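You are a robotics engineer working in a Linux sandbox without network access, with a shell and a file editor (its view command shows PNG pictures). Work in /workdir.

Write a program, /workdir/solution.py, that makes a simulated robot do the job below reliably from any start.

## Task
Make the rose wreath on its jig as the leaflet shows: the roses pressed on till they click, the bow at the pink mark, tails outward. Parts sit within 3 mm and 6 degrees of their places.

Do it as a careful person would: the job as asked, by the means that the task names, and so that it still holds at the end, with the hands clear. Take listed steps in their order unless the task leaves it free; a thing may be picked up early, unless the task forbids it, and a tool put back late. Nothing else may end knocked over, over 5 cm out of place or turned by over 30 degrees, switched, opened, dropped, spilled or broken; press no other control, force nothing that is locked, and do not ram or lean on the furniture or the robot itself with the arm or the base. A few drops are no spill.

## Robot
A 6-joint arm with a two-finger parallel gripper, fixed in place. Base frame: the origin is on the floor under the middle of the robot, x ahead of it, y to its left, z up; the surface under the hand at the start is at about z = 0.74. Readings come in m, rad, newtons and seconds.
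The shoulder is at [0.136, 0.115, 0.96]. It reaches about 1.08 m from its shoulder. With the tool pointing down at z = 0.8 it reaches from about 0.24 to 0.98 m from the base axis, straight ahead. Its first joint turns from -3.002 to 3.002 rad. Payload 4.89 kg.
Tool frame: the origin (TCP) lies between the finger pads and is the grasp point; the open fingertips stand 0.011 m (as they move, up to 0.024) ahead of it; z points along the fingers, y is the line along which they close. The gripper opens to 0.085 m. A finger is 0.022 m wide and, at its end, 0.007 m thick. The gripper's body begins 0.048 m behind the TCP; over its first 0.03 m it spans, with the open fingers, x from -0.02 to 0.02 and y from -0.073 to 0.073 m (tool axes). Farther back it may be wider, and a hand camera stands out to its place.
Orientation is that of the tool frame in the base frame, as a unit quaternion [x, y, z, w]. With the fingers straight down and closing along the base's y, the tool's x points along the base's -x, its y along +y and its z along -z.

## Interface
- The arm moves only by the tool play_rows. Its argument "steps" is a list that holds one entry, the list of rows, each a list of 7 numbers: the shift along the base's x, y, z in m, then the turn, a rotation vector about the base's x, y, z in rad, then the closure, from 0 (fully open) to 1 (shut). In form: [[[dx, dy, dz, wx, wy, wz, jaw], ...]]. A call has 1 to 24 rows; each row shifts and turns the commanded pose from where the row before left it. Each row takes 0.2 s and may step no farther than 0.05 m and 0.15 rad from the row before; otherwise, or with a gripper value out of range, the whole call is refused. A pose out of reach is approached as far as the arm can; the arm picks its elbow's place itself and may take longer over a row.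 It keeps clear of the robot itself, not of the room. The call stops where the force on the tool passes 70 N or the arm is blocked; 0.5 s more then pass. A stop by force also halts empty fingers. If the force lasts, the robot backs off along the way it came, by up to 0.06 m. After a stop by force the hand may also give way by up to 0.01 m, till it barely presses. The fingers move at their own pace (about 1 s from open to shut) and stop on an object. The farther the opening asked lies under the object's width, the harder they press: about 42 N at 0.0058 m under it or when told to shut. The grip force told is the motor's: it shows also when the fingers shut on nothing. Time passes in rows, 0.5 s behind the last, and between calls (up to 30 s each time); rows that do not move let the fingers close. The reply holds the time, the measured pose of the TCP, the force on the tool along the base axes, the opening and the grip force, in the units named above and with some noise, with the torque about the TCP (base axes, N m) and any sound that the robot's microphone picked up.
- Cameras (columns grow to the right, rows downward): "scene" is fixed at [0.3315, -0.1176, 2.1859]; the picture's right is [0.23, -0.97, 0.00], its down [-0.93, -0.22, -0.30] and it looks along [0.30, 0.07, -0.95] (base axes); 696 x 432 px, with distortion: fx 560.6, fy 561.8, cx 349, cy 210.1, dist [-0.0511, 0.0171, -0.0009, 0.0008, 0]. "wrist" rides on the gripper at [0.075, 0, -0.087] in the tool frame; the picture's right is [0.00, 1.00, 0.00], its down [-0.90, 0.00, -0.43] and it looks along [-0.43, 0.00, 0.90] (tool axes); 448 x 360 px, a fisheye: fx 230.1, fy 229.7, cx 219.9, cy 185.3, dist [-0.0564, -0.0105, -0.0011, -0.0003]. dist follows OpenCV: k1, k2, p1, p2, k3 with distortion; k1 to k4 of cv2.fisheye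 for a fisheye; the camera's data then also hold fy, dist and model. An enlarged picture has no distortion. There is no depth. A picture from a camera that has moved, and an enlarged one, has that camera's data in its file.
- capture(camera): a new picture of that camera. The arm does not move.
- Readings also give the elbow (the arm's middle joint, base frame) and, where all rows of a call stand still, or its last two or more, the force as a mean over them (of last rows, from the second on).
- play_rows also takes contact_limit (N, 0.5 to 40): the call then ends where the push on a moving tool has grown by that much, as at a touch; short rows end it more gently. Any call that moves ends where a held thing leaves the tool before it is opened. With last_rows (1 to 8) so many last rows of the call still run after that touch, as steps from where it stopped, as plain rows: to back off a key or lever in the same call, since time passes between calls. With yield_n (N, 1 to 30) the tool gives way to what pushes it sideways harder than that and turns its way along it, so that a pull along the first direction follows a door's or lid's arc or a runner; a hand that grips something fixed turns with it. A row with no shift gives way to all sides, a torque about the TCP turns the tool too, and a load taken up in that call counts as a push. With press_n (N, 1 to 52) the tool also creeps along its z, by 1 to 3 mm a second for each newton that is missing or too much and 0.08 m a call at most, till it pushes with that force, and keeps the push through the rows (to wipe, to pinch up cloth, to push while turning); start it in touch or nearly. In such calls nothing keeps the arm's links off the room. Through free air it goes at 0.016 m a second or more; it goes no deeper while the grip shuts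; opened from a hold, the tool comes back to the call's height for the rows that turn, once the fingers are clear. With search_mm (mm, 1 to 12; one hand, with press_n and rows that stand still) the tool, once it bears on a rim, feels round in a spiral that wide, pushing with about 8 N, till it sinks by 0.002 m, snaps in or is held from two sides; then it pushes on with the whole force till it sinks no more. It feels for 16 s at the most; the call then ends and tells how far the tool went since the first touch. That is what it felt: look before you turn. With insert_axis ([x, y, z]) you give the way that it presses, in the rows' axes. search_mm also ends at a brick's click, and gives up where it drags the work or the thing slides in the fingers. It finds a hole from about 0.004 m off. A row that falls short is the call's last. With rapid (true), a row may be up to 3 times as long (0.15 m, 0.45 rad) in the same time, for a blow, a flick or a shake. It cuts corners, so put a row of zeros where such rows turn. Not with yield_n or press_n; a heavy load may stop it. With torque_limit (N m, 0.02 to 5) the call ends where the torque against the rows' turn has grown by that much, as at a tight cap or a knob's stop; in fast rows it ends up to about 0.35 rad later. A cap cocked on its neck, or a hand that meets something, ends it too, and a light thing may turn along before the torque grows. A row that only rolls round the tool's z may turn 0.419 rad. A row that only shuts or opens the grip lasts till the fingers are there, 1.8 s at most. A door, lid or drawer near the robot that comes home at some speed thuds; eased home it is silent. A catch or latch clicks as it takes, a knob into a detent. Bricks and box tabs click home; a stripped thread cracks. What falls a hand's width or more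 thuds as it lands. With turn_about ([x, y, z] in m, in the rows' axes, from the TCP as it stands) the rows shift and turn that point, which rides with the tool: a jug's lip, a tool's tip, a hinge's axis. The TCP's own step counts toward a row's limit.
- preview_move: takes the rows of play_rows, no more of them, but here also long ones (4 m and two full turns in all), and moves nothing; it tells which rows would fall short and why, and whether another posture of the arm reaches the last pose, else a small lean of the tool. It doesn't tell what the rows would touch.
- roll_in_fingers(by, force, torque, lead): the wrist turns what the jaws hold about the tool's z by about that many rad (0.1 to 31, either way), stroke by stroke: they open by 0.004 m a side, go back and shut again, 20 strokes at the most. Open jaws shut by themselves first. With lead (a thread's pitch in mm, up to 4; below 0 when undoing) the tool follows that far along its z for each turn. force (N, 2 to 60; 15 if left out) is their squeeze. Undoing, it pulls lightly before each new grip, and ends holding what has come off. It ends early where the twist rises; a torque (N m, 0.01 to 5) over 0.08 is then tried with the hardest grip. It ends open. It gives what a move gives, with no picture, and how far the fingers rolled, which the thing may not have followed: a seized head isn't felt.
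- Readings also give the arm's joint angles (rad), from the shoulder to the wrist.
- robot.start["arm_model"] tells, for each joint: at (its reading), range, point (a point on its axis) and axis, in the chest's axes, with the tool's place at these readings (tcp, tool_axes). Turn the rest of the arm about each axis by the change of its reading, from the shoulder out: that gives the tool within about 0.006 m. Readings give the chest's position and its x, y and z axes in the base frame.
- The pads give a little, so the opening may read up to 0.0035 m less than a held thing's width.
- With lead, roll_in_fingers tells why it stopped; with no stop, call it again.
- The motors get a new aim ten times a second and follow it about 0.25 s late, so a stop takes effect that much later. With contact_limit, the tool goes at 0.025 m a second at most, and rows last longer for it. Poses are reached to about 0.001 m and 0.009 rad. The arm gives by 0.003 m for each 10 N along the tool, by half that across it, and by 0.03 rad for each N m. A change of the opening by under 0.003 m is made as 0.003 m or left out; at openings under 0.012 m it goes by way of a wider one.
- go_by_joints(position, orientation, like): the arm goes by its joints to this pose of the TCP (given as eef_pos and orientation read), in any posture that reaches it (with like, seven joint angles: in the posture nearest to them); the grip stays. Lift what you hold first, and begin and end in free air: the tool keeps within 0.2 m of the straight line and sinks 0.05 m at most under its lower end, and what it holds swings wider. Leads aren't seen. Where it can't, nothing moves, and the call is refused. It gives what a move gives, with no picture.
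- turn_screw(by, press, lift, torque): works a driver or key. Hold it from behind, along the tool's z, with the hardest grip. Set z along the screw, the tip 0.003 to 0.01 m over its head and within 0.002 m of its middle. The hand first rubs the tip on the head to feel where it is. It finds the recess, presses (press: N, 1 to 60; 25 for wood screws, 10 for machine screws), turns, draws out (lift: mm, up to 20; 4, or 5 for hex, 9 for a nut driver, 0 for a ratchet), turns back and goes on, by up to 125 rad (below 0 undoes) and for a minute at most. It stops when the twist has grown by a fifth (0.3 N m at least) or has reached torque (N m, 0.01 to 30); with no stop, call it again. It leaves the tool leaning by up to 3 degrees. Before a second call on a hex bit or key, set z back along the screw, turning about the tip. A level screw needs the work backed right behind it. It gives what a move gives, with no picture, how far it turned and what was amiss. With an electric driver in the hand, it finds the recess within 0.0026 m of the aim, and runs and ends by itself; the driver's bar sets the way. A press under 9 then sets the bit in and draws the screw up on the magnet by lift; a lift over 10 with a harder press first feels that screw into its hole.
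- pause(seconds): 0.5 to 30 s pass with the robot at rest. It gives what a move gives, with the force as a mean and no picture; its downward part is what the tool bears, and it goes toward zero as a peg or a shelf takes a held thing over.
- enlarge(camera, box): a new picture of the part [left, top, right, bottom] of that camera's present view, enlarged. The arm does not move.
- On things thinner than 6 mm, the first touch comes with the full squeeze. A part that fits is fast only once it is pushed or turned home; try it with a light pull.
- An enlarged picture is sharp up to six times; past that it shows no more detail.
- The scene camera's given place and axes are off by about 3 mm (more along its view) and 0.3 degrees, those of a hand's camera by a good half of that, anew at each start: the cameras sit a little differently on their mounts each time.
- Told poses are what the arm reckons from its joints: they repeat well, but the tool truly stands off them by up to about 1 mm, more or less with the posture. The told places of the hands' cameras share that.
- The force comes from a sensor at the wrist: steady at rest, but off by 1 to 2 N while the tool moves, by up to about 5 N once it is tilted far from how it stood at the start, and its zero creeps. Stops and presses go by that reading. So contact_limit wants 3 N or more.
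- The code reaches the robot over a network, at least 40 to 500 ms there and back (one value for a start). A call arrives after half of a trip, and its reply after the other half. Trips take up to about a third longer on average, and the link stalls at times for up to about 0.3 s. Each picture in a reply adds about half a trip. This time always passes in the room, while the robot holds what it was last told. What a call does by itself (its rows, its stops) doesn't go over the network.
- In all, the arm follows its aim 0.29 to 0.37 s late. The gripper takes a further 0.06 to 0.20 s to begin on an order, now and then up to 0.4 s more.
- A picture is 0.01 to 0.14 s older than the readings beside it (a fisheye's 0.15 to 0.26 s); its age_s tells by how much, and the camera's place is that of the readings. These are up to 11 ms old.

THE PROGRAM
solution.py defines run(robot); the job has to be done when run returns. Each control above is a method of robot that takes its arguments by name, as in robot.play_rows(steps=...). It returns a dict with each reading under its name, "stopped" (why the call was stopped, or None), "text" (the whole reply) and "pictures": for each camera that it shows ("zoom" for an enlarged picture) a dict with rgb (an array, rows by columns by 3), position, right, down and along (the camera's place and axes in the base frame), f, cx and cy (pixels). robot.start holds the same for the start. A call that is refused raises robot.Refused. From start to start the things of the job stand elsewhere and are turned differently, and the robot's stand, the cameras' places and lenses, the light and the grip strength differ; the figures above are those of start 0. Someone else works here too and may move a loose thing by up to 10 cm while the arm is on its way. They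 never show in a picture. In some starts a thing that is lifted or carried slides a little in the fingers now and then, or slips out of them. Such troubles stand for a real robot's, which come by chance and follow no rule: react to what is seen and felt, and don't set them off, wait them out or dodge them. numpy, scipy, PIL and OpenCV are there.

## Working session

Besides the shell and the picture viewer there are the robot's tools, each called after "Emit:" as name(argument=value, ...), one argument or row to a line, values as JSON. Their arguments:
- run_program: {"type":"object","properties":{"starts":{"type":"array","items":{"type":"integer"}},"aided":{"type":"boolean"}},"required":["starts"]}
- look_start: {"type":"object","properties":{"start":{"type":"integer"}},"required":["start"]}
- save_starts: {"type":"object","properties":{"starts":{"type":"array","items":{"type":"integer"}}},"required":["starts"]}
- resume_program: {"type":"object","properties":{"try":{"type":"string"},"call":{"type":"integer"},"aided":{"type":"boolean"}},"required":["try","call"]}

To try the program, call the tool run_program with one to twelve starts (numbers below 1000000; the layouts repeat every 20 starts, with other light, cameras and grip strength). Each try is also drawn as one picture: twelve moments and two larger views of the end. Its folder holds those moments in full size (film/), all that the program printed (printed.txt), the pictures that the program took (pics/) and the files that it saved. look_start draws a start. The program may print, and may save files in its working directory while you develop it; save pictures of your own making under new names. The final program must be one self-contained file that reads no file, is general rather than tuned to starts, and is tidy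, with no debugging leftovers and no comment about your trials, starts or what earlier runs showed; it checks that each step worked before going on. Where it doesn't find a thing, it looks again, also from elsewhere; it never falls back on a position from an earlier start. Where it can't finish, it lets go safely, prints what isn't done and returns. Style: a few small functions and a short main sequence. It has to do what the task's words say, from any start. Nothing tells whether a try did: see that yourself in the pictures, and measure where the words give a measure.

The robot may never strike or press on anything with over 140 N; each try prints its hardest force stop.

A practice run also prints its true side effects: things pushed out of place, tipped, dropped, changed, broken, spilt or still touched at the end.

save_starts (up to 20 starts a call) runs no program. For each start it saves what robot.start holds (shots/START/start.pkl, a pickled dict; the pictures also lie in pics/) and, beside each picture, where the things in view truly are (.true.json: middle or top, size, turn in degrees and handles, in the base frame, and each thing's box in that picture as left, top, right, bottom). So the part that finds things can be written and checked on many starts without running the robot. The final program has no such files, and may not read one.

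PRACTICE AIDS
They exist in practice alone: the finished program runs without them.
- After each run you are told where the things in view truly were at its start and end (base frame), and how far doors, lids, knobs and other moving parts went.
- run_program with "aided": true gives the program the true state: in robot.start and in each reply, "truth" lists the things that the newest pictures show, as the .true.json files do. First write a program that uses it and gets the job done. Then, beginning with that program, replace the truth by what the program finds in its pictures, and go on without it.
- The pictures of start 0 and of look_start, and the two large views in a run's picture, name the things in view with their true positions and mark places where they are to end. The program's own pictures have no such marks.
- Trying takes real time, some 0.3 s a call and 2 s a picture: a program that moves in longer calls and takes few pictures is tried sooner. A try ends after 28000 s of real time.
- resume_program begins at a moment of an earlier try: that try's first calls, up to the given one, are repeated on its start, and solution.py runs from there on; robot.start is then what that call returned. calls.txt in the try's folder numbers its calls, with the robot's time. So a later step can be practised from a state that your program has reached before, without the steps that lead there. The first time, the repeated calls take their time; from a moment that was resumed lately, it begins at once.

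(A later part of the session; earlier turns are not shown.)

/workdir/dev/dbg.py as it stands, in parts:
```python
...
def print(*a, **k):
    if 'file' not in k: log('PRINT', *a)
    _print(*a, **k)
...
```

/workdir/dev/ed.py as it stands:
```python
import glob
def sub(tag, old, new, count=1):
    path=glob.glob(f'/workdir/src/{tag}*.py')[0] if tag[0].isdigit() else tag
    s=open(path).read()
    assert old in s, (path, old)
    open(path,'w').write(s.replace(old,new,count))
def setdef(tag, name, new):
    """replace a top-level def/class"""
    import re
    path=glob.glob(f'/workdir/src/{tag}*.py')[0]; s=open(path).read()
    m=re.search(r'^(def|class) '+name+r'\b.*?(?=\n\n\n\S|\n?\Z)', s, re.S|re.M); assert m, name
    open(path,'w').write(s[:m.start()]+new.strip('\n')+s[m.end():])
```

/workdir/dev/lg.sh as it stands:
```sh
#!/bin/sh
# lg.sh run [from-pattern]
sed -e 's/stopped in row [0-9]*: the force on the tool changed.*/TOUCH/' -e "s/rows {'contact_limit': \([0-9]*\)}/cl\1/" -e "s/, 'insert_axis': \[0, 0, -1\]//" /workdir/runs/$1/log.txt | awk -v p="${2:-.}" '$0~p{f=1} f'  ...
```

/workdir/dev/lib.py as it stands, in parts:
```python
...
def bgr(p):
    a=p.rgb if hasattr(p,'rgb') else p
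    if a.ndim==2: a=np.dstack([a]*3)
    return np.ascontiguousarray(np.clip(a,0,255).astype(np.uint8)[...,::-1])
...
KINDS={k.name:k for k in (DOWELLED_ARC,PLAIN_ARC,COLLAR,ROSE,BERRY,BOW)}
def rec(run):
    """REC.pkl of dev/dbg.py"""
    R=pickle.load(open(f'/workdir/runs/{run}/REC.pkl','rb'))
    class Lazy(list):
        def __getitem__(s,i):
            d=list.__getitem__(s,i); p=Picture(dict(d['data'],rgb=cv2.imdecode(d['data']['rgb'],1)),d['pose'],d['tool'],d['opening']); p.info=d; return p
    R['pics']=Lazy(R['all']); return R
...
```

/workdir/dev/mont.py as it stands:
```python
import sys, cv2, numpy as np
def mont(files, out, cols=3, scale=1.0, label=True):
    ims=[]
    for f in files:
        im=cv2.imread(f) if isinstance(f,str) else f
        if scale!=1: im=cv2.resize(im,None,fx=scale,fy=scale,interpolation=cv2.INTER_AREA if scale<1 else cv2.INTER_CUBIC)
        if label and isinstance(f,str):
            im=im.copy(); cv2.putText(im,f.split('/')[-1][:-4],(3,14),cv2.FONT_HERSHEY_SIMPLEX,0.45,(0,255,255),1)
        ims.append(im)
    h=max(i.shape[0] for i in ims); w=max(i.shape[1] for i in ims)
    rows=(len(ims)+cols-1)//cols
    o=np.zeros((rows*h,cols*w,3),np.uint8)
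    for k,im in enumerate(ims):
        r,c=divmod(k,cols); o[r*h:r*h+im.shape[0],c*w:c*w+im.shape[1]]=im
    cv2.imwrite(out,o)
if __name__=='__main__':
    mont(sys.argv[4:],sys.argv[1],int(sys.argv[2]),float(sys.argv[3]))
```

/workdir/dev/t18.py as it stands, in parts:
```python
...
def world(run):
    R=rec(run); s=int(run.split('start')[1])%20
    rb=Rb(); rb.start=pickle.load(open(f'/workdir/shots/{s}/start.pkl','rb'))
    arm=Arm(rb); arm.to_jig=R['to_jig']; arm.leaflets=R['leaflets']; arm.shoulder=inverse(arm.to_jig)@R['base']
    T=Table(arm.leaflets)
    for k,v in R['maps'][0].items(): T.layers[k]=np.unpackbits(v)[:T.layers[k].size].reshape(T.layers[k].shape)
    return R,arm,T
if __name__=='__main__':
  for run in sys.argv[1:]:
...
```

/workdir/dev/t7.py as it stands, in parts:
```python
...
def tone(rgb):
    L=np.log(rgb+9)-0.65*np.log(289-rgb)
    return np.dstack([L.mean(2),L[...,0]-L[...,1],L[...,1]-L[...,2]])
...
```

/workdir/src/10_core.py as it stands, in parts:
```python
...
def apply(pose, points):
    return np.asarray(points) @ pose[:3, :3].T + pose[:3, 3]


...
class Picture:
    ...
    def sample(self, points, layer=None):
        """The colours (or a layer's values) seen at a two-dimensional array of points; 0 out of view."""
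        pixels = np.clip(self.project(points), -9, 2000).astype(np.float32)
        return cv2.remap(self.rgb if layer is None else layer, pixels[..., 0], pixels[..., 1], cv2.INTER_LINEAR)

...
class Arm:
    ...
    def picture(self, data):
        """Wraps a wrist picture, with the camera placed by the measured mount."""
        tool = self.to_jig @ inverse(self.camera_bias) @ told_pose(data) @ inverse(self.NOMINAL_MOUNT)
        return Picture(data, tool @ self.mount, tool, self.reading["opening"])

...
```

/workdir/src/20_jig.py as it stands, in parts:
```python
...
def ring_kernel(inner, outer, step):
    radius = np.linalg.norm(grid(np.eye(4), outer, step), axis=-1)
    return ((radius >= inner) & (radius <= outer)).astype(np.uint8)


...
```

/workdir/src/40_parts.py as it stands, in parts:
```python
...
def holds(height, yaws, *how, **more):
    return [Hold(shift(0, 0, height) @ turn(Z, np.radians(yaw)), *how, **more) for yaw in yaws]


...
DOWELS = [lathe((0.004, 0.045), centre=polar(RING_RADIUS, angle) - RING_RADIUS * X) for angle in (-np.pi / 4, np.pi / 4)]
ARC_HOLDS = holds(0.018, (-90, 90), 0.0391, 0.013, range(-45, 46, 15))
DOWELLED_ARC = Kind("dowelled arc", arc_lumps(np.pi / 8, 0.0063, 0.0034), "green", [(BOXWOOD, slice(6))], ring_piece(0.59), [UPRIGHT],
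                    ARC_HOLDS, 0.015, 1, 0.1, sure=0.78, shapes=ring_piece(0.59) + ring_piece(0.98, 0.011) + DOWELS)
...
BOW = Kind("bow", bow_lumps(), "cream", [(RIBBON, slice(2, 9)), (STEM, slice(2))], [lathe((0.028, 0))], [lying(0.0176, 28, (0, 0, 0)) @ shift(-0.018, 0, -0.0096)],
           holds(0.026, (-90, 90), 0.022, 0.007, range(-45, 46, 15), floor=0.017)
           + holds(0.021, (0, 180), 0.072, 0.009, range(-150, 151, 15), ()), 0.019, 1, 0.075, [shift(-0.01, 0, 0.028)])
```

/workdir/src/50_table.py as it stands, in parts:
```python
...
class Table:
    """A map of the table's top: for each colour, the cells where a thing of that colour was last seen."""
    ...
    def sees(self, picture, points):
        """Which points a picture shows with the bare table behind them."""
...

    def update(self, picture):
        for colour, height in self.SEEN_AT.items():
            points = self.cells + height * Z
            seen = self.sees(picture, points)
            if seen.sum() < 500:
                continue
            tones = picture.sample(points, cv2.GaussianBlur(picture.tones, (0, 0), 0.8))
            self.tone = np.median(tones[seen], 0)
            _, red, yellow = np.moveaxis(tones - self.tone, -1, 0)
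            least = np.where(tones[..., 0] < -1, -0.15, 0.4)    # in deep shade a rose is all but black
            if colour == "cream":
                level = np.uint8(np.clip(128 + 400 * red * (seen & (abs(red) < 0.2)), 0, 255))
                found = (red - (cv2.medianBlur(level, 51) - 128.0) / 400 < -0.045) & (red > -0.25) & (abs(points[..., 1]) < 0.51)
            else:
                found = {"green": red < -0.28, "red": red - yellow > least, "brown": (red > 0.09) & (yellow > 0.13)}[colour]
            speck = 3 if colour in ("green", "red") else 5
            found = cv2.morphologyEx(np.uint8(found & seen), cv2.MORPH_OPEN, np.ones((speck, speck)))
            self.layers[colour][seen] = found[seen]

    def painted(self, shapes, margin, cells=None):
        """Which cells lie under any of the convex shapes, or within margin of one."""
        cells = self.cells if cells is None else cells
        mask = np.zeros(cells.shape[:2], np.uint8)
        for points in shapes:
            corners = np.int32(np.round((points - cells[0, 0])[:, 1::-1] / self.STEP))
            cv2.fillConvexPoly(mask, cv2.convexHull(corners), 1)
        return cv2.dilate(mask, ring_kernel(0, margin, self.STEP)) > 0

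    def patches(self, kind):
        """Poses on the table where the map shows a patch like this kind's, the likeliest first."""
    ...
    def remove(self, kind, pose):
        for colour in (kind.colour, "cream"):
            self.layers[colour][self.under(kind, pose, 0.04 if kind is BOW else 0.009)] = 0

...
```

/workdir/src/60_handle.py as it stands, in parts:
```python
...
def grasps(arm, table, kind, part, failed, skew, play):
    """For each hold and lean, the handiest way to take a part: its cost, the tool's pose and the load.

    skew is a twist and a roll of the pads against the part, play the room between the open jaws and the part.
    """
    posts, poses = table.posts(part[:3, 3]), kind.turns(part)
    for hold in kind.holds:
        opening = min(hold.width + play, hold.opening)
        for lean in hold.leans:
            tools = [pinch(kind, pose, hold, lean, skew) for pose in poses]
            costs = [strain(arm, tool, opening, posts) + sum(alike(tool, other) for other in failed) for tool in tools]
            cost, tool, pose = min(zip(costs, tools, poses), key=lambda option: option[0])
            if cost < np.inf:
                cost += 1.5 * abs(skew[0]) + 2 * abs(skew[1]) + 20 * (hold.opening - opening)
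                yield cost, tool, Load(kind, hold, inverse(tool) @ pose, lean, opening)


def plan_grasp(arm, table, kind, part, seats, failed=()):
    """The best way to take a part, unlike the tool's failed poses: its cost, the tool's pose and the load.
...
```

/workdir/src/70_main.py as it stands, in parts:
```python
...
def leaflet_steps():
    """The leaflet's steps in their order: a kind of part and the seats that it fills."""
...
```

Emit:
run_program(
  starts=[113,117,118,119,102,106],
  aided=true,
)

```text
start 113: the program ran to its end; ended at 1171 s after 634 calls; force stops 0; side effects: none; picture: runs/017_start113/film.png
truly, at the start (base frame, m): dowelled boxwood arc middle [0.5, 0.13, 0.763], turned 4.0 degrees; plain boxwood arc middle [0.8, 0.164, 0.751], turned 4.0 degrees; dowelled boxwood arc middle [0.614, -0.298, 0.763], turned 52.0 degrees; plain boxwood arc middle [0.634, -0.076, 0.751], turned 164.0 degrees; leaf collar middle [0.917, 0.088, 0.746], turned -87.0 degrees; leaf collar middle [0.994, 0.234, 0.746], turned 171.0 degrees; leaf collar middle [0.918, -0.305, 0.746], turned -40.0 degrees; leaf collar middle [0.799, -0.301, 0.746], turned 96.0 degrees; berry pick middle [0.895, 0.05, 0.756], turned -88.0 degrees; berry pick middle [0.63, 0.394, 0.756], turned 30.0 degrees; bow pick middle [0.944, -0.561, 0.773], turned -66.0 degrees; rose head middle [0.778, 0.326, 0.761], turned 127.0 degrees; rose head middle [0.653, 0.077, 0.761], turned 73.0 degrees; rose head middle [0.804, -0.394, 0.761], turned 6.0 degrees; rose head middle [0.705, -0.455, 0.761], turned 79.0 degrees
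truly, at the end (base frame, m): dowelled boxwood arc middle [0.81, -0.027, 0.775], turned 90.0 degrees; plain boxwood arc middle [0.883, -0.1, 0.763], turned 0.0 degrees; dowelled boxwood arc middle [0.809, -0.173, 0.775], turned -90.0 degrees; plain boxwood arc middle [0.736, -0.1, 0.763], turned 179.0 degrees; leaf collar middle [0.872, -0.042, 0.78], turned -90.0 degrees; leaf collar middle [0.747, -0.042, 0.78], turned -90.0 degrees; leaf collar middle [0.875, -0.164, 0.78], turned -19.0 degrees; leaf collar middle [0.751, -0.163, 0.78], turned -19.0 degrees; berry pick middle [0.809, -0.012, 0.784], turned -30.0 degrees; berry pick middle [0.809, -0.188, 0.784], turned 180.0 degrees; bow pick middle [0.701, -0.099, 0.779], turned -90.0 degrees; rose head middle [0.747, -0.038, 0.807], turned -135.0 degrees; rose head middle [0.872, -0.038, 0.807], turned 105.0 degrees; rose head middle [0.747, -0.162, 0.807], turned -81.0 degrees; rose head middle [0.872, -0.162, 0.807], turned 98.0 degrees; leaflet middle [1.074, -0.1, 0.873], turned -90.0 degrees
The wreath is made.

start 117: the program ran to its end; ended at 1566 s after 693 calls; force stops 0; side effects: none; picture: runs/017_start117/film.png
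truly, at the start (base frame, m): dowelled boxwood arc middle [0.536, -0.039, 0.763], turned -33.0 degrees; plain boxwood arc middle [0.561, 0.341, 0.751], turned -87.0 degrees; dowelled boxwood arc middle [0.531, -0.278, 0.763], turned 43.0 degrees; plain boxwood arc middle [0.703, -0.242, 0.751], turned -8.0 degrees; leaf collar middle [0.76, 0.217, 0.746], turned -159.0 degrees; leaf collar middle [0.988, 0.443, 0.746], turned 47.0 degrees; leaf collar middle [0.825, -0.177, 0.746], turned 158.0 degrees; leaf collar middle [0.891, -0.346, 0.746], turned 11.0 degrees; berry pick middle [0.978, 0.231, 0.756], turned 40.0 degrees; berry pick middle [0.68, 0.512, 0.756], turned 4.0 degrees; bow pick middle [1.012, -0.313, 0.753], turned 117.0 degrees; rose head middle [0.639, 0.188, 0.761], turned -119.0 degrees; rose head middle [0.871, 0.308, 0.761], turned 168.0 degrees; rose head middle [0.46, -0.482, 0.761], turned -45.0 degrees; rose head middle [0.776, -0.44, 0.761], turned -111.0 degrees
truly, at the end (base frame, m): dowelled boxwood arc middle [0.759, -0.074, 0.775], turned -90.0 degrees; plain boxwood arc middle [0.685, 0.0, 0.763], turned -180.0 degrees; dowelled boxwood arc middle [0.759, 0.074, 0.775], turned 89.0 degrees; plain boxwood arc middle [0.832, 0.0, 0.763], turned 0.0 degrees; leaf collar middle [0.821, 0.057, 0.78], turned -90.0 degrees; leaf collar middle [0.692, 0.061, 0.78], turned -163.0 degrees; leaf collar middle [0.819, -0.059, 0.78], turned 126.0 degrees; leaf collar middle [0.697, -0.067, 0.78], turned -89.0 degrees; berry pick middle [0.759, -0.089, 0.784], turned -180.0 degrees; berry pick middle [0.759, 0.088, 0.784], turned -15.0 degrees; bow pick middle [0.651, 0.0, 0.779], turned -90.0 degrees; rose head middle [0.697, 0.063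, 0.807], turned -8.0 degrees; rose head middle [0.822, 0.062, 0.807], turned -174.0 degrees; rose head middle [0.697, -0.063, 0.807], turned -105.0 degrees; rose head middle [0.822, -0.063, 0.807], turned -92.0 degrees; leaflet middle [1.031, -0.011, 0.873], turned -90.0 degrees
Trying again: the leaf collar has slipped out.
The wreath is made.

start 118: the program ran to its end; ended at 1284 s after 642 calls; force stops 0; side effects: none; picture: runs/017_start118/film.png
truly, at the start (base frame, m): dowelled boxwood arc middle [0.639, -0.242, 0.763], turned -31.0 degrees; plain boxwood arc middle [0.784, -0.264, 0.751], turned -44.0 degrees; dowelled boxwood arc middle [0.422, -0.327, 0.763], turned 169.0 degrees; plain boxwood arc middle [0.271, -0.559, 0.751], turned -100.0 degrees; leaf collar middle [0.843, -0.366, 0.746], turned -127.0 degrees; leaf collar middle [1.005, -0.416, 0.746], turned -10.0 degrees; leaf collar middle [0.459, -0.636, 0.746], turned -133.0 degrees; leaf collar middle [0.119, -0.609, 0.746], turned -47.0 degrees; berry pick middle [0.861, -0.031, 0.756], turned -128.0 degrees; berry pick middle [0.878, -0.321, 0.756], turned -107.0 degrees; bow pick middle [0.494, -0.747, 0.753], turned -60.0 degrees; rose head middle [0.895, -0.154, 0.761], turned 74.0 degrees; rose head middle [0.602, -0.037, 0.761], turned -103.0 degrees; rose head middle [0.226, -0.811, 0.761], turned -113.0 degrees; rose head middle [0.597, -0.843, 0.761], turned 41.0 degrees; bow block middle [0.372, -0.852, 0.754], turned -135.0 degrees
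truly, at the end (base frame, m): dowelled boxwood arc middle [0.66, -0.414, 0.775], turned 45.0 degrees; plain boxwood arc middle [0.66, -0.518, 0.763], turned -45.0 degrees; dowelled boxwood arc middle [0.555, -0.518, 0.775], turned -135.0 degrees; plain boxwood arc middle [0.555, -0.414, 0.763], turned 135.0 degrees; leaf collar middle [0.698, -0.47, 0.78], turned -62.0 degrees; leaf collar middle [0.608, -0.374, 0.78], turned 81.0 degrees; leaf collar middle [0.605, -0.557, 0.78], turned -135.0 degrees; leaf collar middle [0.516, -0.469, 0.78], turned -135.0 degrees; berry pick middle [0.67, -0.404, 0.784], turned -31.0 degrees; berry pick middle [0.545, -0.529, 0.784], turned 135.0 degrees; bow pick middle [0.53, -0.389, 0.779], turned -136.0 degrees; rose head middle [0.608, -0.378, 0.807], turned 163.0 degrees; rose head middle [0.696, -0.466, 0.807], turned -103.0 degrees; rose head middle [0.608, -0.555, 0.807], turned -73.0 degrees; rose head middle [0.519, -0.466, 0.807], turned 79.0 degrees; leaflet middle [0.809, -0.643, 0.873], turned -135.0 degrees
The wreath is made.

start 119: the program ran to its end; ended at 1534 s after 672 calls; force stops 0; side effects: none; picture: runs/017_start119/film.png
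truly, at the start (base frame, m): dowelled boxwood arc middle [0.521, 0.159, 0.763], turned -72.0 degrees; plain boxwood arc middle [0.707, 0.204, 0.751], turned 20.0 degrees; dowelled boxwood arc middle [0.47, -0.073, 0.763], turned -5.0 degrees; plain boxwood arc middle [0.444, -0.36, 0.751], turned -30.0 degrees; leaf collar middle [0.584, 0.0, 0.746], turned -119.0 degrees; leaf collar middle [0.883, 0.266, 0.746], turned 95.0 degrees; leaf collar middle [0.757, -0.247, 0.746], turned 5.0 degrees; leaf collar middle [0.77, -0.376, 0.746], turned -22.0 degrees; berry pick middle [0.842, 0.159, 0.756], turned -130.0 degrees; berry pick middle [0.853, 0.399, 0.756], turned -41.0 degrees; bow pick middle [0.593, -0.205, 0.753], turned -89.0 degrees; rose head middle [0.569, 0.273, 0.761], turned -96.0 degrees; rose head middle [0.616, 0.43, 0.761], turned 151.0 degrees; rose head middle [0.664, -0.457, 0.761], turned 121.0 degrees; rose head middle [0.782, -0.512, 0.761], turned -22.0 degrees
truly, at the end (base frame, m): dowelled boxwood arc middle [0.76, 0.024, 0.775], turned 90.0 degrees; plain boxwood arc middle [0.686, -0.05, 0.763], turned 180.0 degrees; dowelled boxwood arc middle [0.759, -0.124, 0.775], turned -90.0 degrees; plain boxwood arc middle [0.833, -0.05, 0.763], turned 0.0 degrees; leaf collar middle [0.701, 0.011, 0.78], turned -18.0 degrees; leaf collar middle [0.82, 0.016, 0.78], turned 126.0 degrees; leaf collar middle [0.701, -0.114, 0.78], turned -20.0 degrees; leaf collar middle [0.826, -0.114, 0.78], turned -19.0 degrees; berry pick middle [0.759, -0.138, 0.784], turned -162.0 degrees; berry pick middle [0.76, 0.039, 0.784], turned -31.0 degrees; bow pick middle [0.651, -0.05, 0.779], turned -90.0 degrees; rose head middle [0.822, 0.013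, 0.807], turned -71.0 degrees; rose head middle [0.698, 0.013, 0.807], turned 161.0 degrees; rose head middle [0.697, -0.112, 0.807], turned 47.0 degrees; rose head middle [0.822, -0.113, 0.807], turned -14.0 degrees; leaflet middle [1.022, -0.087, 0.873], turned -89.0 degrees
Trying again: the dowelled arc has moved.
The wreath is made.

start 102: the program ran to its end; ended at 1785 s after 879 calls; force stops 0; side effects: none; picture: runs/017_start102/film.png
truly, at the start (base frame, m): dowelled boxwood arc middle [0.557, 0.222, 0.763], turned -129.0 degrees; plain boxwood arc middle [0.614, 0.052, 0.751], turned -88.0 degrees; dowelled boxwood arc middle [0.592, -0.147, 0.763], turned -38.0 degrees; plain boxwood arc middle [0.78, -0.24, 0.751], turned 5.0 degrees; leaf collar middle [0.987, 0.336, 0.746], turned -29.0 degrees; leaf collar middle [0.766, 0.284, 0.746], turned 10.0 degrees; leaf collar middle [0.896, -0.226, 0.746], turned -14.0 degrees; leaf collar middle [1.085, -0.279, 0.746], turned 112.0 degrees; berry pick middle [0.78, 0.407, 0.756], turned 37.0 degrees; berry pick middle [0.824, 0.339, 0.756], turned -78.0 degrees; bow pick middle [0.93, -0.465, 0.773], turned -64.0 degrees; rose head middle [0.647, 0.476, 0.761], turned -26.0 degrees; rose head middle [0.889, 0.185, 0.761], turned 108.0 degrees; rose head middle [0.735, -0.4, 0.761], turned -74.0 degrees; rose head middle [0.625, -0.387, 0.761], turned -49.0 degrees
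truly, at the end (base frame, m): dowelled boxwood arc middle [0.809, -0.074, 0.775], turned -90.0 degrees; plain boxwood arc middle [0.736, 0.0, 0.763], turned -180.0 degrees; dowelled boxwood arc middle [0.81, 0.074, 0.775], turned 90.0 degrees; plain boxwood arc middle [0.883, 0.0, 0.763], turned 0.0 degrees; leaf collar middle [0.749, 0.066, 0.78], turned 54.0 degrees; leaf collar middle [0.874, 0.065, 0.78], turned 51.0 degrees; leaf collar middle [0.875, -0.064, 0.78], turned -18.0 degrees; leaf collar middle [0.751, -0.064, 0.78], turned -18.0 degrees; berry pick middle [0.809, -0.089, 0.784], turned -180.0 degrees; berry pick middle [0.809, 0.088, 0.784], turned -16.0 degrees; bow pick middle [0.702, 0.0, 0.779], turned -90.0 degrees; rose head middle [0.747, 0.062, 0.807], turned 43.0 degrees; rose head middle [0.872, 0.062, 0.807], turned 102.0 degrees; rose head middle [0.872, -0.063, 0.807], turned -65.0 degrees; rose head middle [0.747, -0.063, 0.807], turned -121.0 degrees; leaflet middle [1.082, 0.036, 0.873], turned -91.0 degrees
Trying again: the dowelled arc isn't held as planned.
Trying again: the fingers can't get round the dowelled arc.
Trying again: the fingers have missed the dowelled arc.
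Trying again: the dowelled arc has moved.
Trying again: the fingers can't get round the dowelled arc.
The wreath is made.

start 106: the program ran to its end; ended at 1735 s after 765 calls; force stops 0; side effects: none; picture: runs/017_start106/film.png
truly, at the start (base frame, m): dowelled boxwood arc middle [0.585, 0.157, 0.763], turned 48.0 degrees; plain boxwood arc middle [0.789, 0.319, 0.751], turned 5.0 degrees; dowelled boxwood arc middle [0.654, -0.23, 0.763], turned -10.0 degrees; plain boxwood arc middle [0.799, -0.219, 0.751], turned 3.0 degrees; leaf collar middle [0.903, 0.251, 0.746], turned -104.0 degrees; leaf collar middle [0.9, 0.37, 0.746], turned -92.0 degrees; leaf collar middle [0.906, -0.159, 0.746], turned -1.0 degrees; leaf collar middle [0.92, -0.284, 0.746], turned -8.0 degrees; berry pick middle [0.967, 0.495, 0.756], turned 80.0 degrees; berry pick middle [0.614, 0.481, 0.756], turned 72.0 degrees; bow pick middle [1.042, -0.293, 0.753], turned 36.0 degrees; rose head middle [0.584, 0.4, 0.761], turned -149.0 degrees; rose head middle [0.732, 0.518, 0.761], turned 22.0 degrees; rose head middle [0.635, -0.043, 0.761], turned -42.0 degrees; rose head middle [0.693, -0.405, 0.761], turned -179.0 degrees
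truly, at the end (base frame, m): dowelled boxwood arc middle [0.81, 0.124, 0.775], turned 90.0 degrees; plain boxwood arc middle [0.736, 0.05, 0.763], turned 179.0 degrees; dowelled boxwood arc middle [0.809, -0.024, 0.775], turned -90.0 degrees; plain boxwood arc middle [0.883, 0.05, 0.763], turned 0.0 degrees; leaf collar middle [0.876, 0.111, 0.78], turned -19.0 degrees; leaf collar middle [0.752, 0.111, 0.78], turned -19.0 degrees; leaf collar middle [0.747, -0.017, 0.78], turned -92.0 degrees; leaf collar middle [0.874, -0.009, 0.78], turned 54.0 degrees; berry pick middle [0.809, -0.039, 0.784], turned -180.0 degrees; berry pick middle [0.81, 0.139, 0.784], turned -16.0 degrees; bow pick middle [0.702, 0.05, 0.779], turned -90.0 degrees; rose head middle [0.748, 0.112, 0.807], turned -58.0 degrees; rose head middle [0.872, 0.113, 0.807], turned 4.0 degrees; rose head middle [0.747, -0.013, 0.807], turned -144.0 degrees; rose head middle [0.872, -0.013, 0.807], turned -159.0 degrees; leaflet middle [1.08, 0.068, 0.873], turned -91.0 degrees
The wreath is made.
```

```bash
cd /workdir; W=160 dev/lg.sh 017_start102 | sed -n 1,60p | grep -v "true in hand" | cut -c1-150
```

```text
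  34 t  66 survey
  42 t  84 match dowelled arc (-260.6 210.8 739.7) yaw -129 tilt 1 fit 0.98
  42 t  84 plan cost 2.50
  42 t  84 pick dowelled arc STAGE w39 o48 l45 lean 45 q [ 26.  41. 127. 191. 129.  57.]
  48 t  94    cl6 z 766.3 F [ 0.5 -0.6 -2.1] o 48.3 
  52 t 102   load o 40.5 fit 0.34 -> 0.34 [0. 0. 0. 0. 0. 0.]
  52 t 102 PRINT Trying again: the dowelled arc isn't held as planned.
  57 t 109    cl4 z 766.7 F [ 0.8 -1.   0.1] o 40.5 TOUCH
  69 t 137 match dowelled arc (-260.6 330.1 739.9) yaw -89 tilt 1 fit 0.99
  69 t 137 plan cost 2.67
  69 t 137 pick dowelled arc STAGE w39 o48 l45 lean 45 q [ 20.  46. 132. 223.  89.  -0.]
  78 t 148    cl6 z 774.2 F [ 0.4 -0.5 -0.3] o 48.3 TOUCH
  78 t 151 PRINT Trying again: the fingers can't get round the dowelled arc.
  89 t 174 match dowelled arc (-262.1 327.7 739.8) yaw -84 tilt 1 fit 0.99
  89 t 174 plan cost 2.93
  89 t 174 pick dowelled arc STAGE w39 o48 l-15 lean 23 q [ 12.  34. 105. 125.  70.   6.]
  93 t 180    cl6 z 779.0 F [-0.4  1.   0. ] o 48.3 
  94 t 185 PRINT Trying again: the fingers have missed the dowelled arc.
 106 t 209 match dowelled arc (-261.4 347.3 740.1) yaw -85 tilt 1 fit 0.99
 106 t 209 plan cost 0.88
 106 t 209 pick dowelled arc direct w39 o57 l0 lean 1 q [  22.   34.  108.  141.   89. -163.]
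 109 t 215 PRINT Trying again: the dowelled arc has moved.
 120 t 238 match dowelled arc (-330.5 322.4 739.9) yaw -84 tilt 1 fit 0.99
 120 t 238 plan cost 2.68
 120 t 238 pick dowelled arc STAGE w39 o48 l-45 lean 45 q [13. 42. 92. 93. 70. 20.]
 129 t 250    cl6 z 774.8 F [ 0.7 -0.1 -0.5] o 42.8 TOUCH
 129 t 253 PRINT Trying again: the fingers can't get round the dowelled arc.
 140 t 273 match dowelled arc (-328.6 321.7 740.1) yaw -94 tilt 1 fit 0.99
 140 t 273 plan cost 2.61
 140 t 273 pick dowelled arc STAGE w39 o57 l45 lean 45 q [  15.   44.   88.   89.   75. -166.]
 144 t 279    cl6 z 767.8 F [-0.6 -0.1 -1.4] o 56.8 
 148 t 288   load o 40.0 fit 0.40 -> 0.50 [-2.  -0.1 -2.  -0.3 -4.2  0.1]
 152 t 299    cl4 z 769.4 F [ 0.6  0.3 -2.8] o 39.6 TOUCH
 164 t 325 match dowelled arc (-350.1 -301.1 740.1) yaw -1 tilt 0 fit 0.98
 164 t 325 plan cost 0.37
 164 t 325 pick dowelled arc direct w39 o57 l0 lean 0 q [ -53.   25.  124.  150.   90. -142.]
 169 t 332    cl6 z 768.2 F [-0.9  0.5  0.3] o 57.3 
 173 t 340   load o 39.1 fit 0.98 -> 0.98 [ 0.3  0.  -0.4 -0.1 -0.5  0.1]
 175 t 345   load o 39.1 fit 0.98 -> 0.98 [ 0.1 -0.6 -0.2 -0.3  0.1 -0.1]
 179 t 350    cl6 z 780.6 F [ 0.9 -0.4  0.6] o 39.1 TOUCH
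 179 t 354   lowered True [ 0.3 -0.5  0.9  0.1 -0.1  0. ]
 189 t 374 SEATED dowelled arc fit 0.74 [ 0.3 -0.2 -0.4  0.2 -0.  -0.1]
 197 t 390 match dowelled arc (-159.5 35.5 741.2) yaw -82 tilt 1 fit 0.47
 197 t 390 tumbled  dowelled arc (-228.5 42.5 740.6) yaw -110 tilt 0 fit 0.64 ('true', array([-216.2, -146.7,  763. ]), 'tilt', 0)
 203 t 407 match dowelled arc (-223.3 55.4 740.3) yaw 69 tilt 0 fit 0.65
 203 t 407 tumbled  dowelled arc (-219.1 40.7 739.2) yaw -112 tilt 2 fit 0.23 ('true', array([-216.2, -146.7,  763. ]), 'tilt', 0)
 211 t 426 match dowelled arc (-205.2 -157.1 740.1) yaw -38 tilt 1 fit 0.98
 211 t 426 plan cost 0.30
 211 t 426 pick dowelled arc direct w39 o57 l0 lean 1 q [-30.  31. 113. 145.  90.  98.]
 215 t 435    cl6 z 769.7 F [-0.6  0.  -0.6] o 57.3 
 219 t 444   load o 39.1 fit 0.98 -> 0.98 [ 0.3  0.3 -0.3  0.2 -0.2  0.1]
 222 t 451   load o 39.1 fit 0.97 -> 0.97 [ 0.4 -0.4 -0.2 -0.1 -0.2 -0. ]
 225 t 455    cl6 z 782.1 F [-0.2 -0.2 -0.4] o 39.1 TOUCH
 225 t 459   lowered True [ 0.1 -0.1  0.9  0.  -0.1 -0.2]
```

```bash
cd /workdir && cat > /tmp/v.py <<'E'
exec(open('/workdir/dev/lib.py').read())
ims=[]
for run,n in (('017_start102',69),('017_start102',120),('016_start113',0),('016_start116',1)):
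    R=rec(run); T=Table(R['leaflets'])
    F=[f for f in R['fits'] if f['what']=='match' and f['fit']>0.8]
    f=F[n] if n<9 else [f for f in F if f['n']==n][0]
    for i,d in enumerate(R['all'][:f['pics'][0]]):
        if d['radius']>0.16 and d['n']>22: T.update(R['pics'][i])
    p=R['pics'][f['pics'][0]-1]; c=np.round((f['P'][:2,3]-T.cells[0,0,:2])/T.STEP).astype(int); T.remove(DOWELLED_ARC,f['P'])
    sl=np.s_[max(c[0]-50,0):c[0]+50,c[1]-60:c[1]+60]
    top=bgr(p.sample(T.cells[sl]+0.02*Z)*1.3); m=top//2
    for k,col in (('green',(0,255,0)),('red',(0,0,255)),('brown',(255,128,0)),('cream',(255,255,255))): m[T.layers[k][sl]>0]=col
    ims.append(np.vstack([cv2.resize(a,(400,333),interpolation=0) for a in (top,m)]))
cv2.imwrite('/tmp/a.png',np.hstack(ims))
E
python /tmp/v.py
```

```text
(no output)
```

View /tmp/a.png

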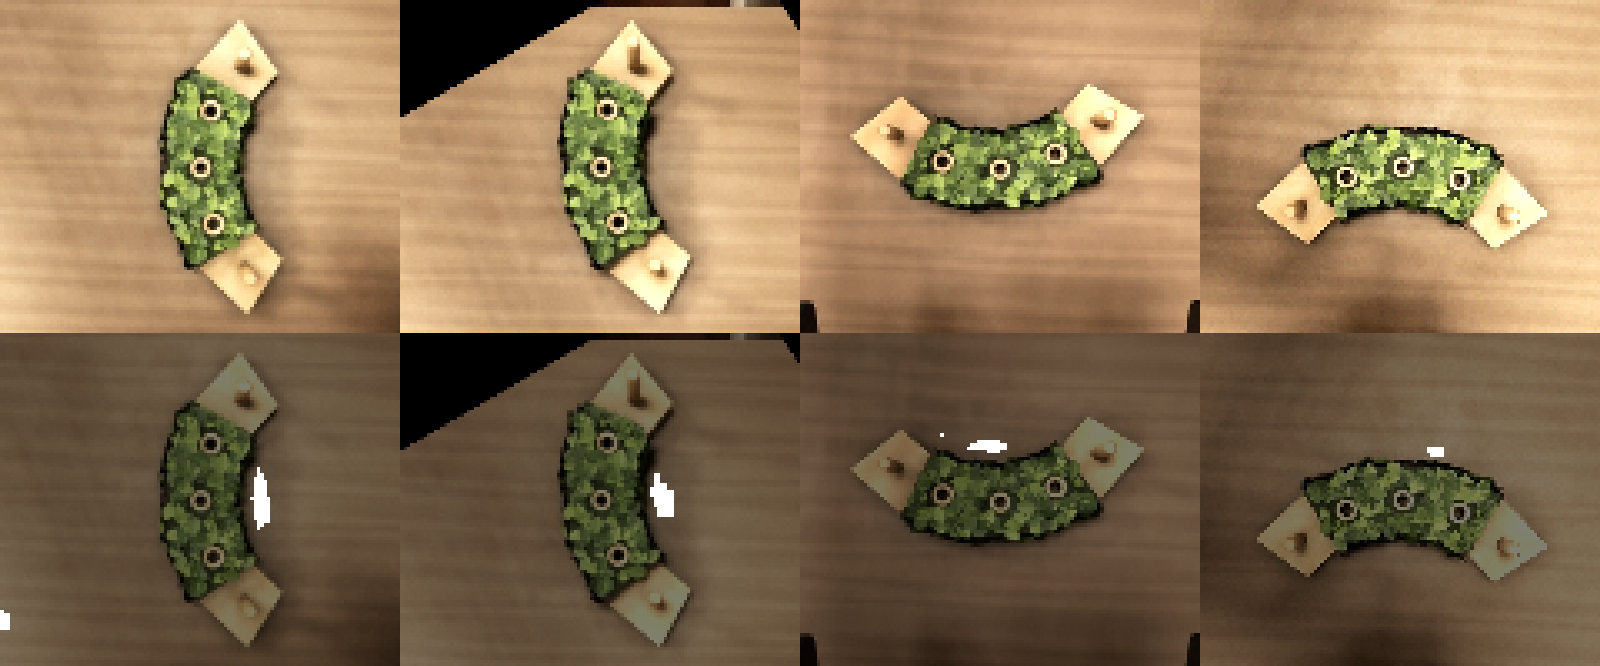

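```bash
cd /workdir && cat > /tmp/e.py <<'E'
exec(open('/workdir/dev/ed.py').read())
s=open('/workdir/src/50_table.py').read()
a=s.index('    def update(self'); b=s.index('    def painted(self')
s=s[:a]+'''    def coloured(self, colour, tones, seen):
        """Which cells have a colour, by the tones seen in them."""
        _, red, yellow = np.moveaxis(tones - self.tone, -1, 0)
        if colour == "green":
            return red < -0.28
        if colour == "red":         # in deep shade a rose is all but black
            return red - yellow > np.where(tones[..., 0] < -1, -0.15, 0.4)
        if colour == "brown":
            return (red > 0.09) & (yellow > 0.13)
        level = np.uint8(np.clip(128 + 400 * red * (seen & (abs(red) < 0.2)), 0, 255))
        paler = red - (cv2.medianBlur(level, 51) - 128.0) / 400 < -0.045
        green_sheen = cv2.dilate(self.layers["green"], ring_kernel(0, 0.022, self.STEP)) > 0
        return paler & (red > -0.25) & ~green_sheen & (abs(self.cells[..., 1]) < 0.51)

    def update(self, picture):
        for colour, height in self.SEEN_AT.items():
            points = self.cells + height * Z
            seen = self.sees(picture, points)
            if seen.sum() > 500:
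                tones = picture.sample(points, cv2.GaussianBlur(picture.tones, (0, 0), 0.8))
                self.tone = np.median(tones[seen], 0)
                speck = np.ones((3, 3) if colour in ("green", "red") else (5, 5))
                found = cv2.morphologyEx(np.uint8(self.coloured(colour, tones, seen) & seen), cv2.MORPH_OPEN, speck)
                self.layers[colour][seen] = found[seen]

'''+s[b:]
open('/workdir/src/50_table.py','w').write(s)
sub('40',"ARC_HOLDS = holds(0.018, (-90, 90), 0.0391, 0.013, range(-45, 46, 15))","ARC_HOLDS = (holds(0.018, (-90, 90), 0.0391, 0.013, (-15, 0, 15))\n             + holds(0.018, (-90, 90), 0.043, 0.013, (-45, -30, 30, 45), ()))")
sub('60',"opening = min(hold.width + play, hold.opening)","opening = min(hold.width + play + 0.015 * np.abs(skew).sum(), hold.opening)")
E
python /tmp/e.py; cat > dev/t21.py <<'E'
# replays the map and the planner for every first pick of runs
exec(open('/workdir/dev/t18.py').read().split("if __name__")[0])
for run in sys.argv[1:]:
    R,arm,T=world(run); T=Table(arm.leaflets); out=[]; done=0; steps=leaflet_steps()
    for f in R['fits']:
        k=KINDS[f['kind']]
        if f['what']=='seat' and R['all'][f['pics'][0]]['radius']>0.15 and f['fit']>0.45:
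            seats=[s for kk,s in steps if kk is k][0]
            if seats: T.built.append((k,seats.pop(int(np.argmin([np.linalg.norm((s-f['P'])[:3,3]) for s in seats]))))); arm.headroom=max(arm.headroom,apply(T.built[-1][1],k.body)[:,2].max()+0.01)
        if f['what']=='match' and f['fit']>k.sure:
            for i in range(done,f['pics'][0]):
                d=R['all'][i]
                if d['radius']>0.16 and d['n']>22 and np.linalg.norm(d['point'][:2])>0.01: T.update(R['pics'][i])
            done=f['pics'][0]
            if k is BOW: out.append('[bow rank %s]'%[round(np.linalg.norm((p-f['P'])[:2,3]),2) for p in T.patches(BOW)][:3])
            T.remove(k,f['P'])
            cost,tool,load=plan_grasp(arm,T,k,f['P'],[s for kk,s in steps if kk is k][0])
            if load is None or cost>0.7: out.append('%s INF'%k.name if load is None else '%d %s %s%.1f w%.0f/%.0f l%d'%(f['n'],k.name[:4],'D' if load.seat is not None else 'S',cost,load.hold.width*1000,load.opening*1000,load.lean))
    print(run[4:],'; '.join(out).replace('np.float64',''),flush=True)
E
(python dev/t21.py 017_start102 017_start113 017_start117 017_start118 017_start119 017_start106 > /tmp/o1 &  python dev/t21.py 016_start128 016_start109 016_start112 016_start115 016_start116 015_start104 > /tmp/o2; wait); cat /tmp/o1 /tmp/o2
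```

```text
start102 315 leaf S1.3 w21/39 l24; 380 leaf S2.0 w21/39 l48; 519 leaf S1.2 w21/39 l0; 705 berr S1.2 w15/33 l-90; 765 berr D0.7 w32/50 l45; [bow rank [(0.56), (0.64), (0.35)]]; 831 bow S1.4 w22/40 l30; [bow rank [(0.02), (0.53), (0.44)]]; 856 bow D0.9 w22/40 l0
start113 184 leaf S1.3 w21/39 l24; 488 berr D0.9 w32/50 l45; [bow rank [(0.02), (0.05)]]; 574 bow S2.2 w22/40 l45; [bow rank [(0.02)]]; 605 bow D0.9 w22/40 l0
start117 240 leaf S1.4 w21/39 l36; 574 berr S1.5 w15/33 l120; [bow rank [(0.02)]]; 640 bow S1.5 w72/85 l75; [bow rank [(0.02), (0.04)]]; 668 bow D1.0 w22/40 l0
start118 188 leaf S1.4 w21/39 l36; 388 rose S1.5 w49/67 l-30; 483 rose S1.4 w49/67 l30; 540 berr D1.2 w32/50 l45; 575 berr D0.7 w32/50 l45; [bow rank [(0.02), (0.46), (0.5)]]; 618 bow D0.9 w22/40 l0
start119 132 dowe D0.8 w39/57 l0; 386 rose S1.3 w49/67 l15; 546 berr D1.1 w32/50 l45; 587 berr D0.7 w32/50 l45; [bow rank [(0.02), (0.22), (0.07)]]; 646 bow D0.9 w22/40 l0
start106 218 leaf S1.3 w21/39 l12; 524 berr S1.9 w15/33 l120; [bow rank [(0.29), (0.02), (0.18)]]; 670 bow S1.7 w72/85 l-75; [bow rank [(0.13), (0.31), (0.51)]]; 742 bow D0.9 w22/40 l0
start128 221 leaf S1.3 w21/39 l24; 454 rose S1.4 w49/67 l30; 555 berr D1.0 w32/50 l60; 575 berr S1.2 w32/50 l-135; 602 berr D1.1 w32/50 l60; 636 berr S1.4 w59/77 l0; [bow rank [(0.49), (0.55), (0.52)]]
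start109 290 leaf S1.3 w21/39 l12; 382 rose S1.3 w49/67 l15; 482 rose S1.4 w49/67 l30; 581 berr D1.4 w32/50 l60; [bow rank [(0.02)]]; 652 bow S1.2 w72/85 l30; [bow rank [(0.02)]]; 678 bow D1.0 w22/40 l0
start112 391 rose S1.4 w49/67 l30; 516 rose S2.6 w49/58 l-45; 577 berr S1.3 w32/50 l90; 637 berr S1.3 w15/33 l90; 662 berr S1.2 w32/50 l135; 686 berr D0.8 w32/50 l30; [bow rank [(0.2), (0.37), (0.02)]]; 730 bow D0.9 w22/40 l0
start115 187 leaf S1.4 w21/39 l36; 376 leaf S1.2 w21/39 l0; 585 rose S2.5 w49/67 l120; 609 rose D1.2 w49/67 l0; 628 rose D1.2 w49/67 l0; 667 berr S1.5 w59/77 l0; [bow rank [(0.02), (0.25)]]; 769 bow D0.9 w22/40 l0
start116 218 leaf S1.3 w21/39 l24; 389 rose S1.3 w49/67 l60; 511 rose S1.3 w49/67 l15; 569 rose S1.3 w49/67 l60; 596 rose S1.2 w49/67 l60; 658 berr D0.9 w32/50 l60; 694 berr D1.3 w32/50 l45; [bow rank [(0.02)]]; 733 bow S2.0 w22/40 l45; [bow rank [(0.02)]]; 758 bow D0.9 w22/40 l0
start104 183 leaf S1.3 w21/39 l24; 197 leaf S1.6 w21/39 l48; 257 leaf S1.3 w21/39 l24; 490 rose S1.3 w49/67 l15; 581 berr S1.3 w32/50 l105; [bow rank [(0.02)]]; 640 bow D1.0 w22/40 l0
```

```bash
cd /workdir && cat > /tmp/v.py <<'E'
exec(open('/workdir/dev/lib.py').read())
ims=[]
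for run in ('017_start102','017_start106','016_start128','016_start112'):
    R=rec(run); T=Table(R['leaflets']); top=np.zeros(T.cells.shape,np.float32); A=np.zeros(T.cells.shape[:2],np.float32)
    f=[f for f in R['fits'] if f['what']=='match' and f['kind']=='bow' and f['fit']>0.55][0]
    for i,d in enumerate(R['all'][:f['pics'][0]]):
        if d['radius']>0.16 and d['n']>22 and np.linalg.norm(d['point'][:2])>0.01:
            p=R['pics'][i]; T.update(p); pts=T.cells+0.03*Z; seen=T.sees(p,pts); top[seen]=p.sample(pts)[seen]; A[seen]=(p.sample(pts,p.tones)[...,1]-T.tone[1])[seen]
    m=bgr(top); a=bgr(np.clip(128+A*600,0,255)); cs=cv2.findContours(T.layers['cream'],0,1)[0]; cv2.drawContours(a,cs,-1,(0,0,255),1)
    for k,P in enumerate(T.patches(BOW)): u=((P[:2,3]-T.cells[0,0,:2])/T.STEP).astype(int); cv2.putText(a,str(k),(u[1]+10,u[0]),0,0.7,(0,255,255),2)
    ims.append(np.vstack([cv2.resize(x,(398,300)) for x in (m,a)]))
    print(run,[(f['n'],round(f['fit'],2)) for f in R['fits'] if f['what']=='match' and f['kind']=='bow'])
cv2.imwrite('/tmp/a.png',np.hstack(ims))
E
python /tmp/v.py
```

```text
017_start102 [(831, np.float64(0.81)), (856, np.float64(0.89))]
017_start106 [(585, np.float64(0.42)), (592, np.float64(0.42)), (601, np.float64(0.39)), (611, np.float64(0.11)), (644, np.float64(0.42)), (653, np.float64(0.42)), (662, np.float64(0.36)), (670, np.float64(0.84)), (697, np.float64(0.42)), (707, np.float64(0.23)), (742, np.float64(0.88))]
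016_start128 [(710, np.float64(0.89))]
016_start112 [(730, np.float64(0.91))]
```

View /tmp/a.png

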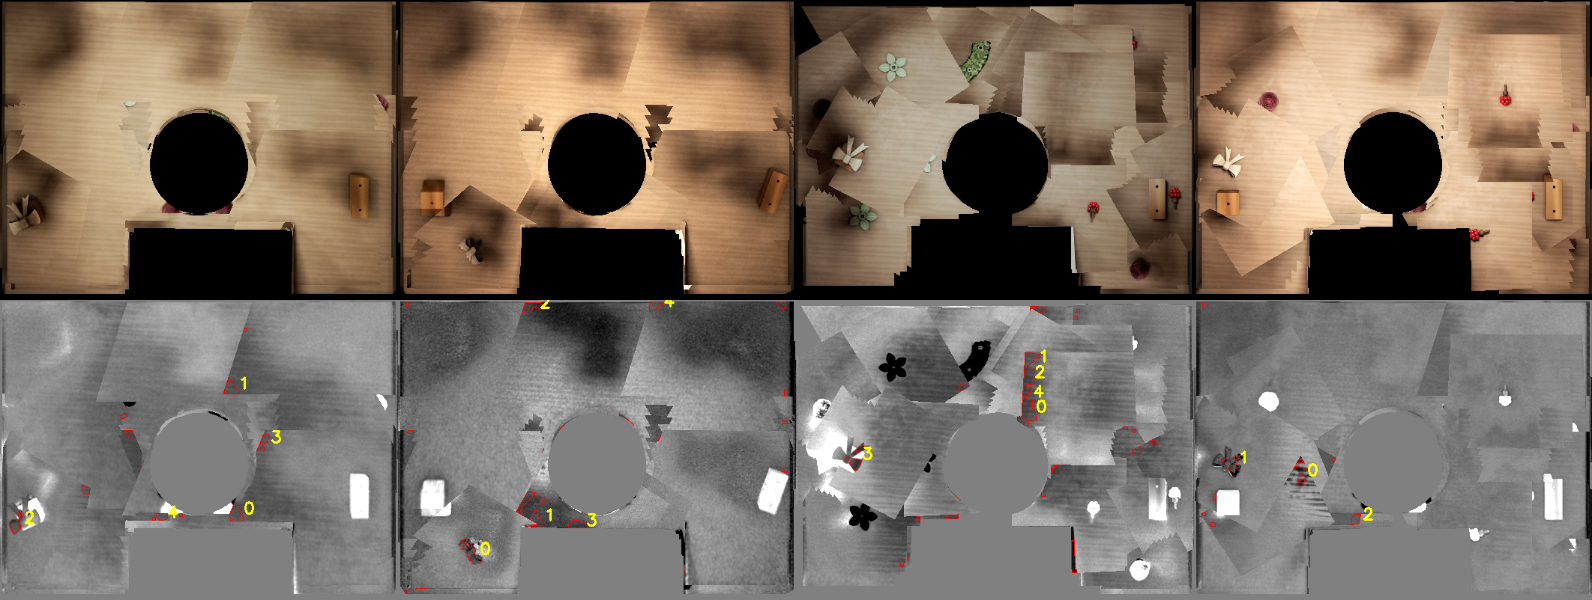

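```bash
cd /workdir && cat > /tmp/v.py <<'E'
exec(open('/workdir/dev/lib.py').read())
ims=[]
for run in ('017_start102','017_start106','016_start128','016_start112','015_start111','017_start113','016_start116','017_start117'):
    R=rec(run); T=Table(R['leaflets']); top=np.zeros(T.cells.shape,np.float32); A=np.zeros(T.cells.shape[:2],np.float32)
    for i,d in enumerate(R['all']):
        if 0.25<d['radius']<0.3 and d['n']<40:
            p=R['pics'][i]; pts=T.cells+0.03*Z; seen=T.sees(p,pts); top[seen]=p.sample(pts)[seen]
            L=p.sample(pts,cv2.GaussianBlur(p.tones,(0,0),0.8))[...,0]
            e=np.abs(cv2.Laplacian(cv2.GaussianBlur(L,(0,0),0.8),-1,ksize=3))/4
            A[seen]=e[seen]
    a=bgr(np.clip(A*2500,0,255)); ims.append(np.vstack([cv2.resize(x,(398,300),interpolation=cv2.INTER_AREA) for x in (bgr(top),a)]))
cv2.imwrite('/tmp/a.png',np.vstack([np.hstack(ims[:4]),np.hstack([i[300:] for i in ims[4:]])]))
E
python /tmp/v.py
```

```text
(no output)
```

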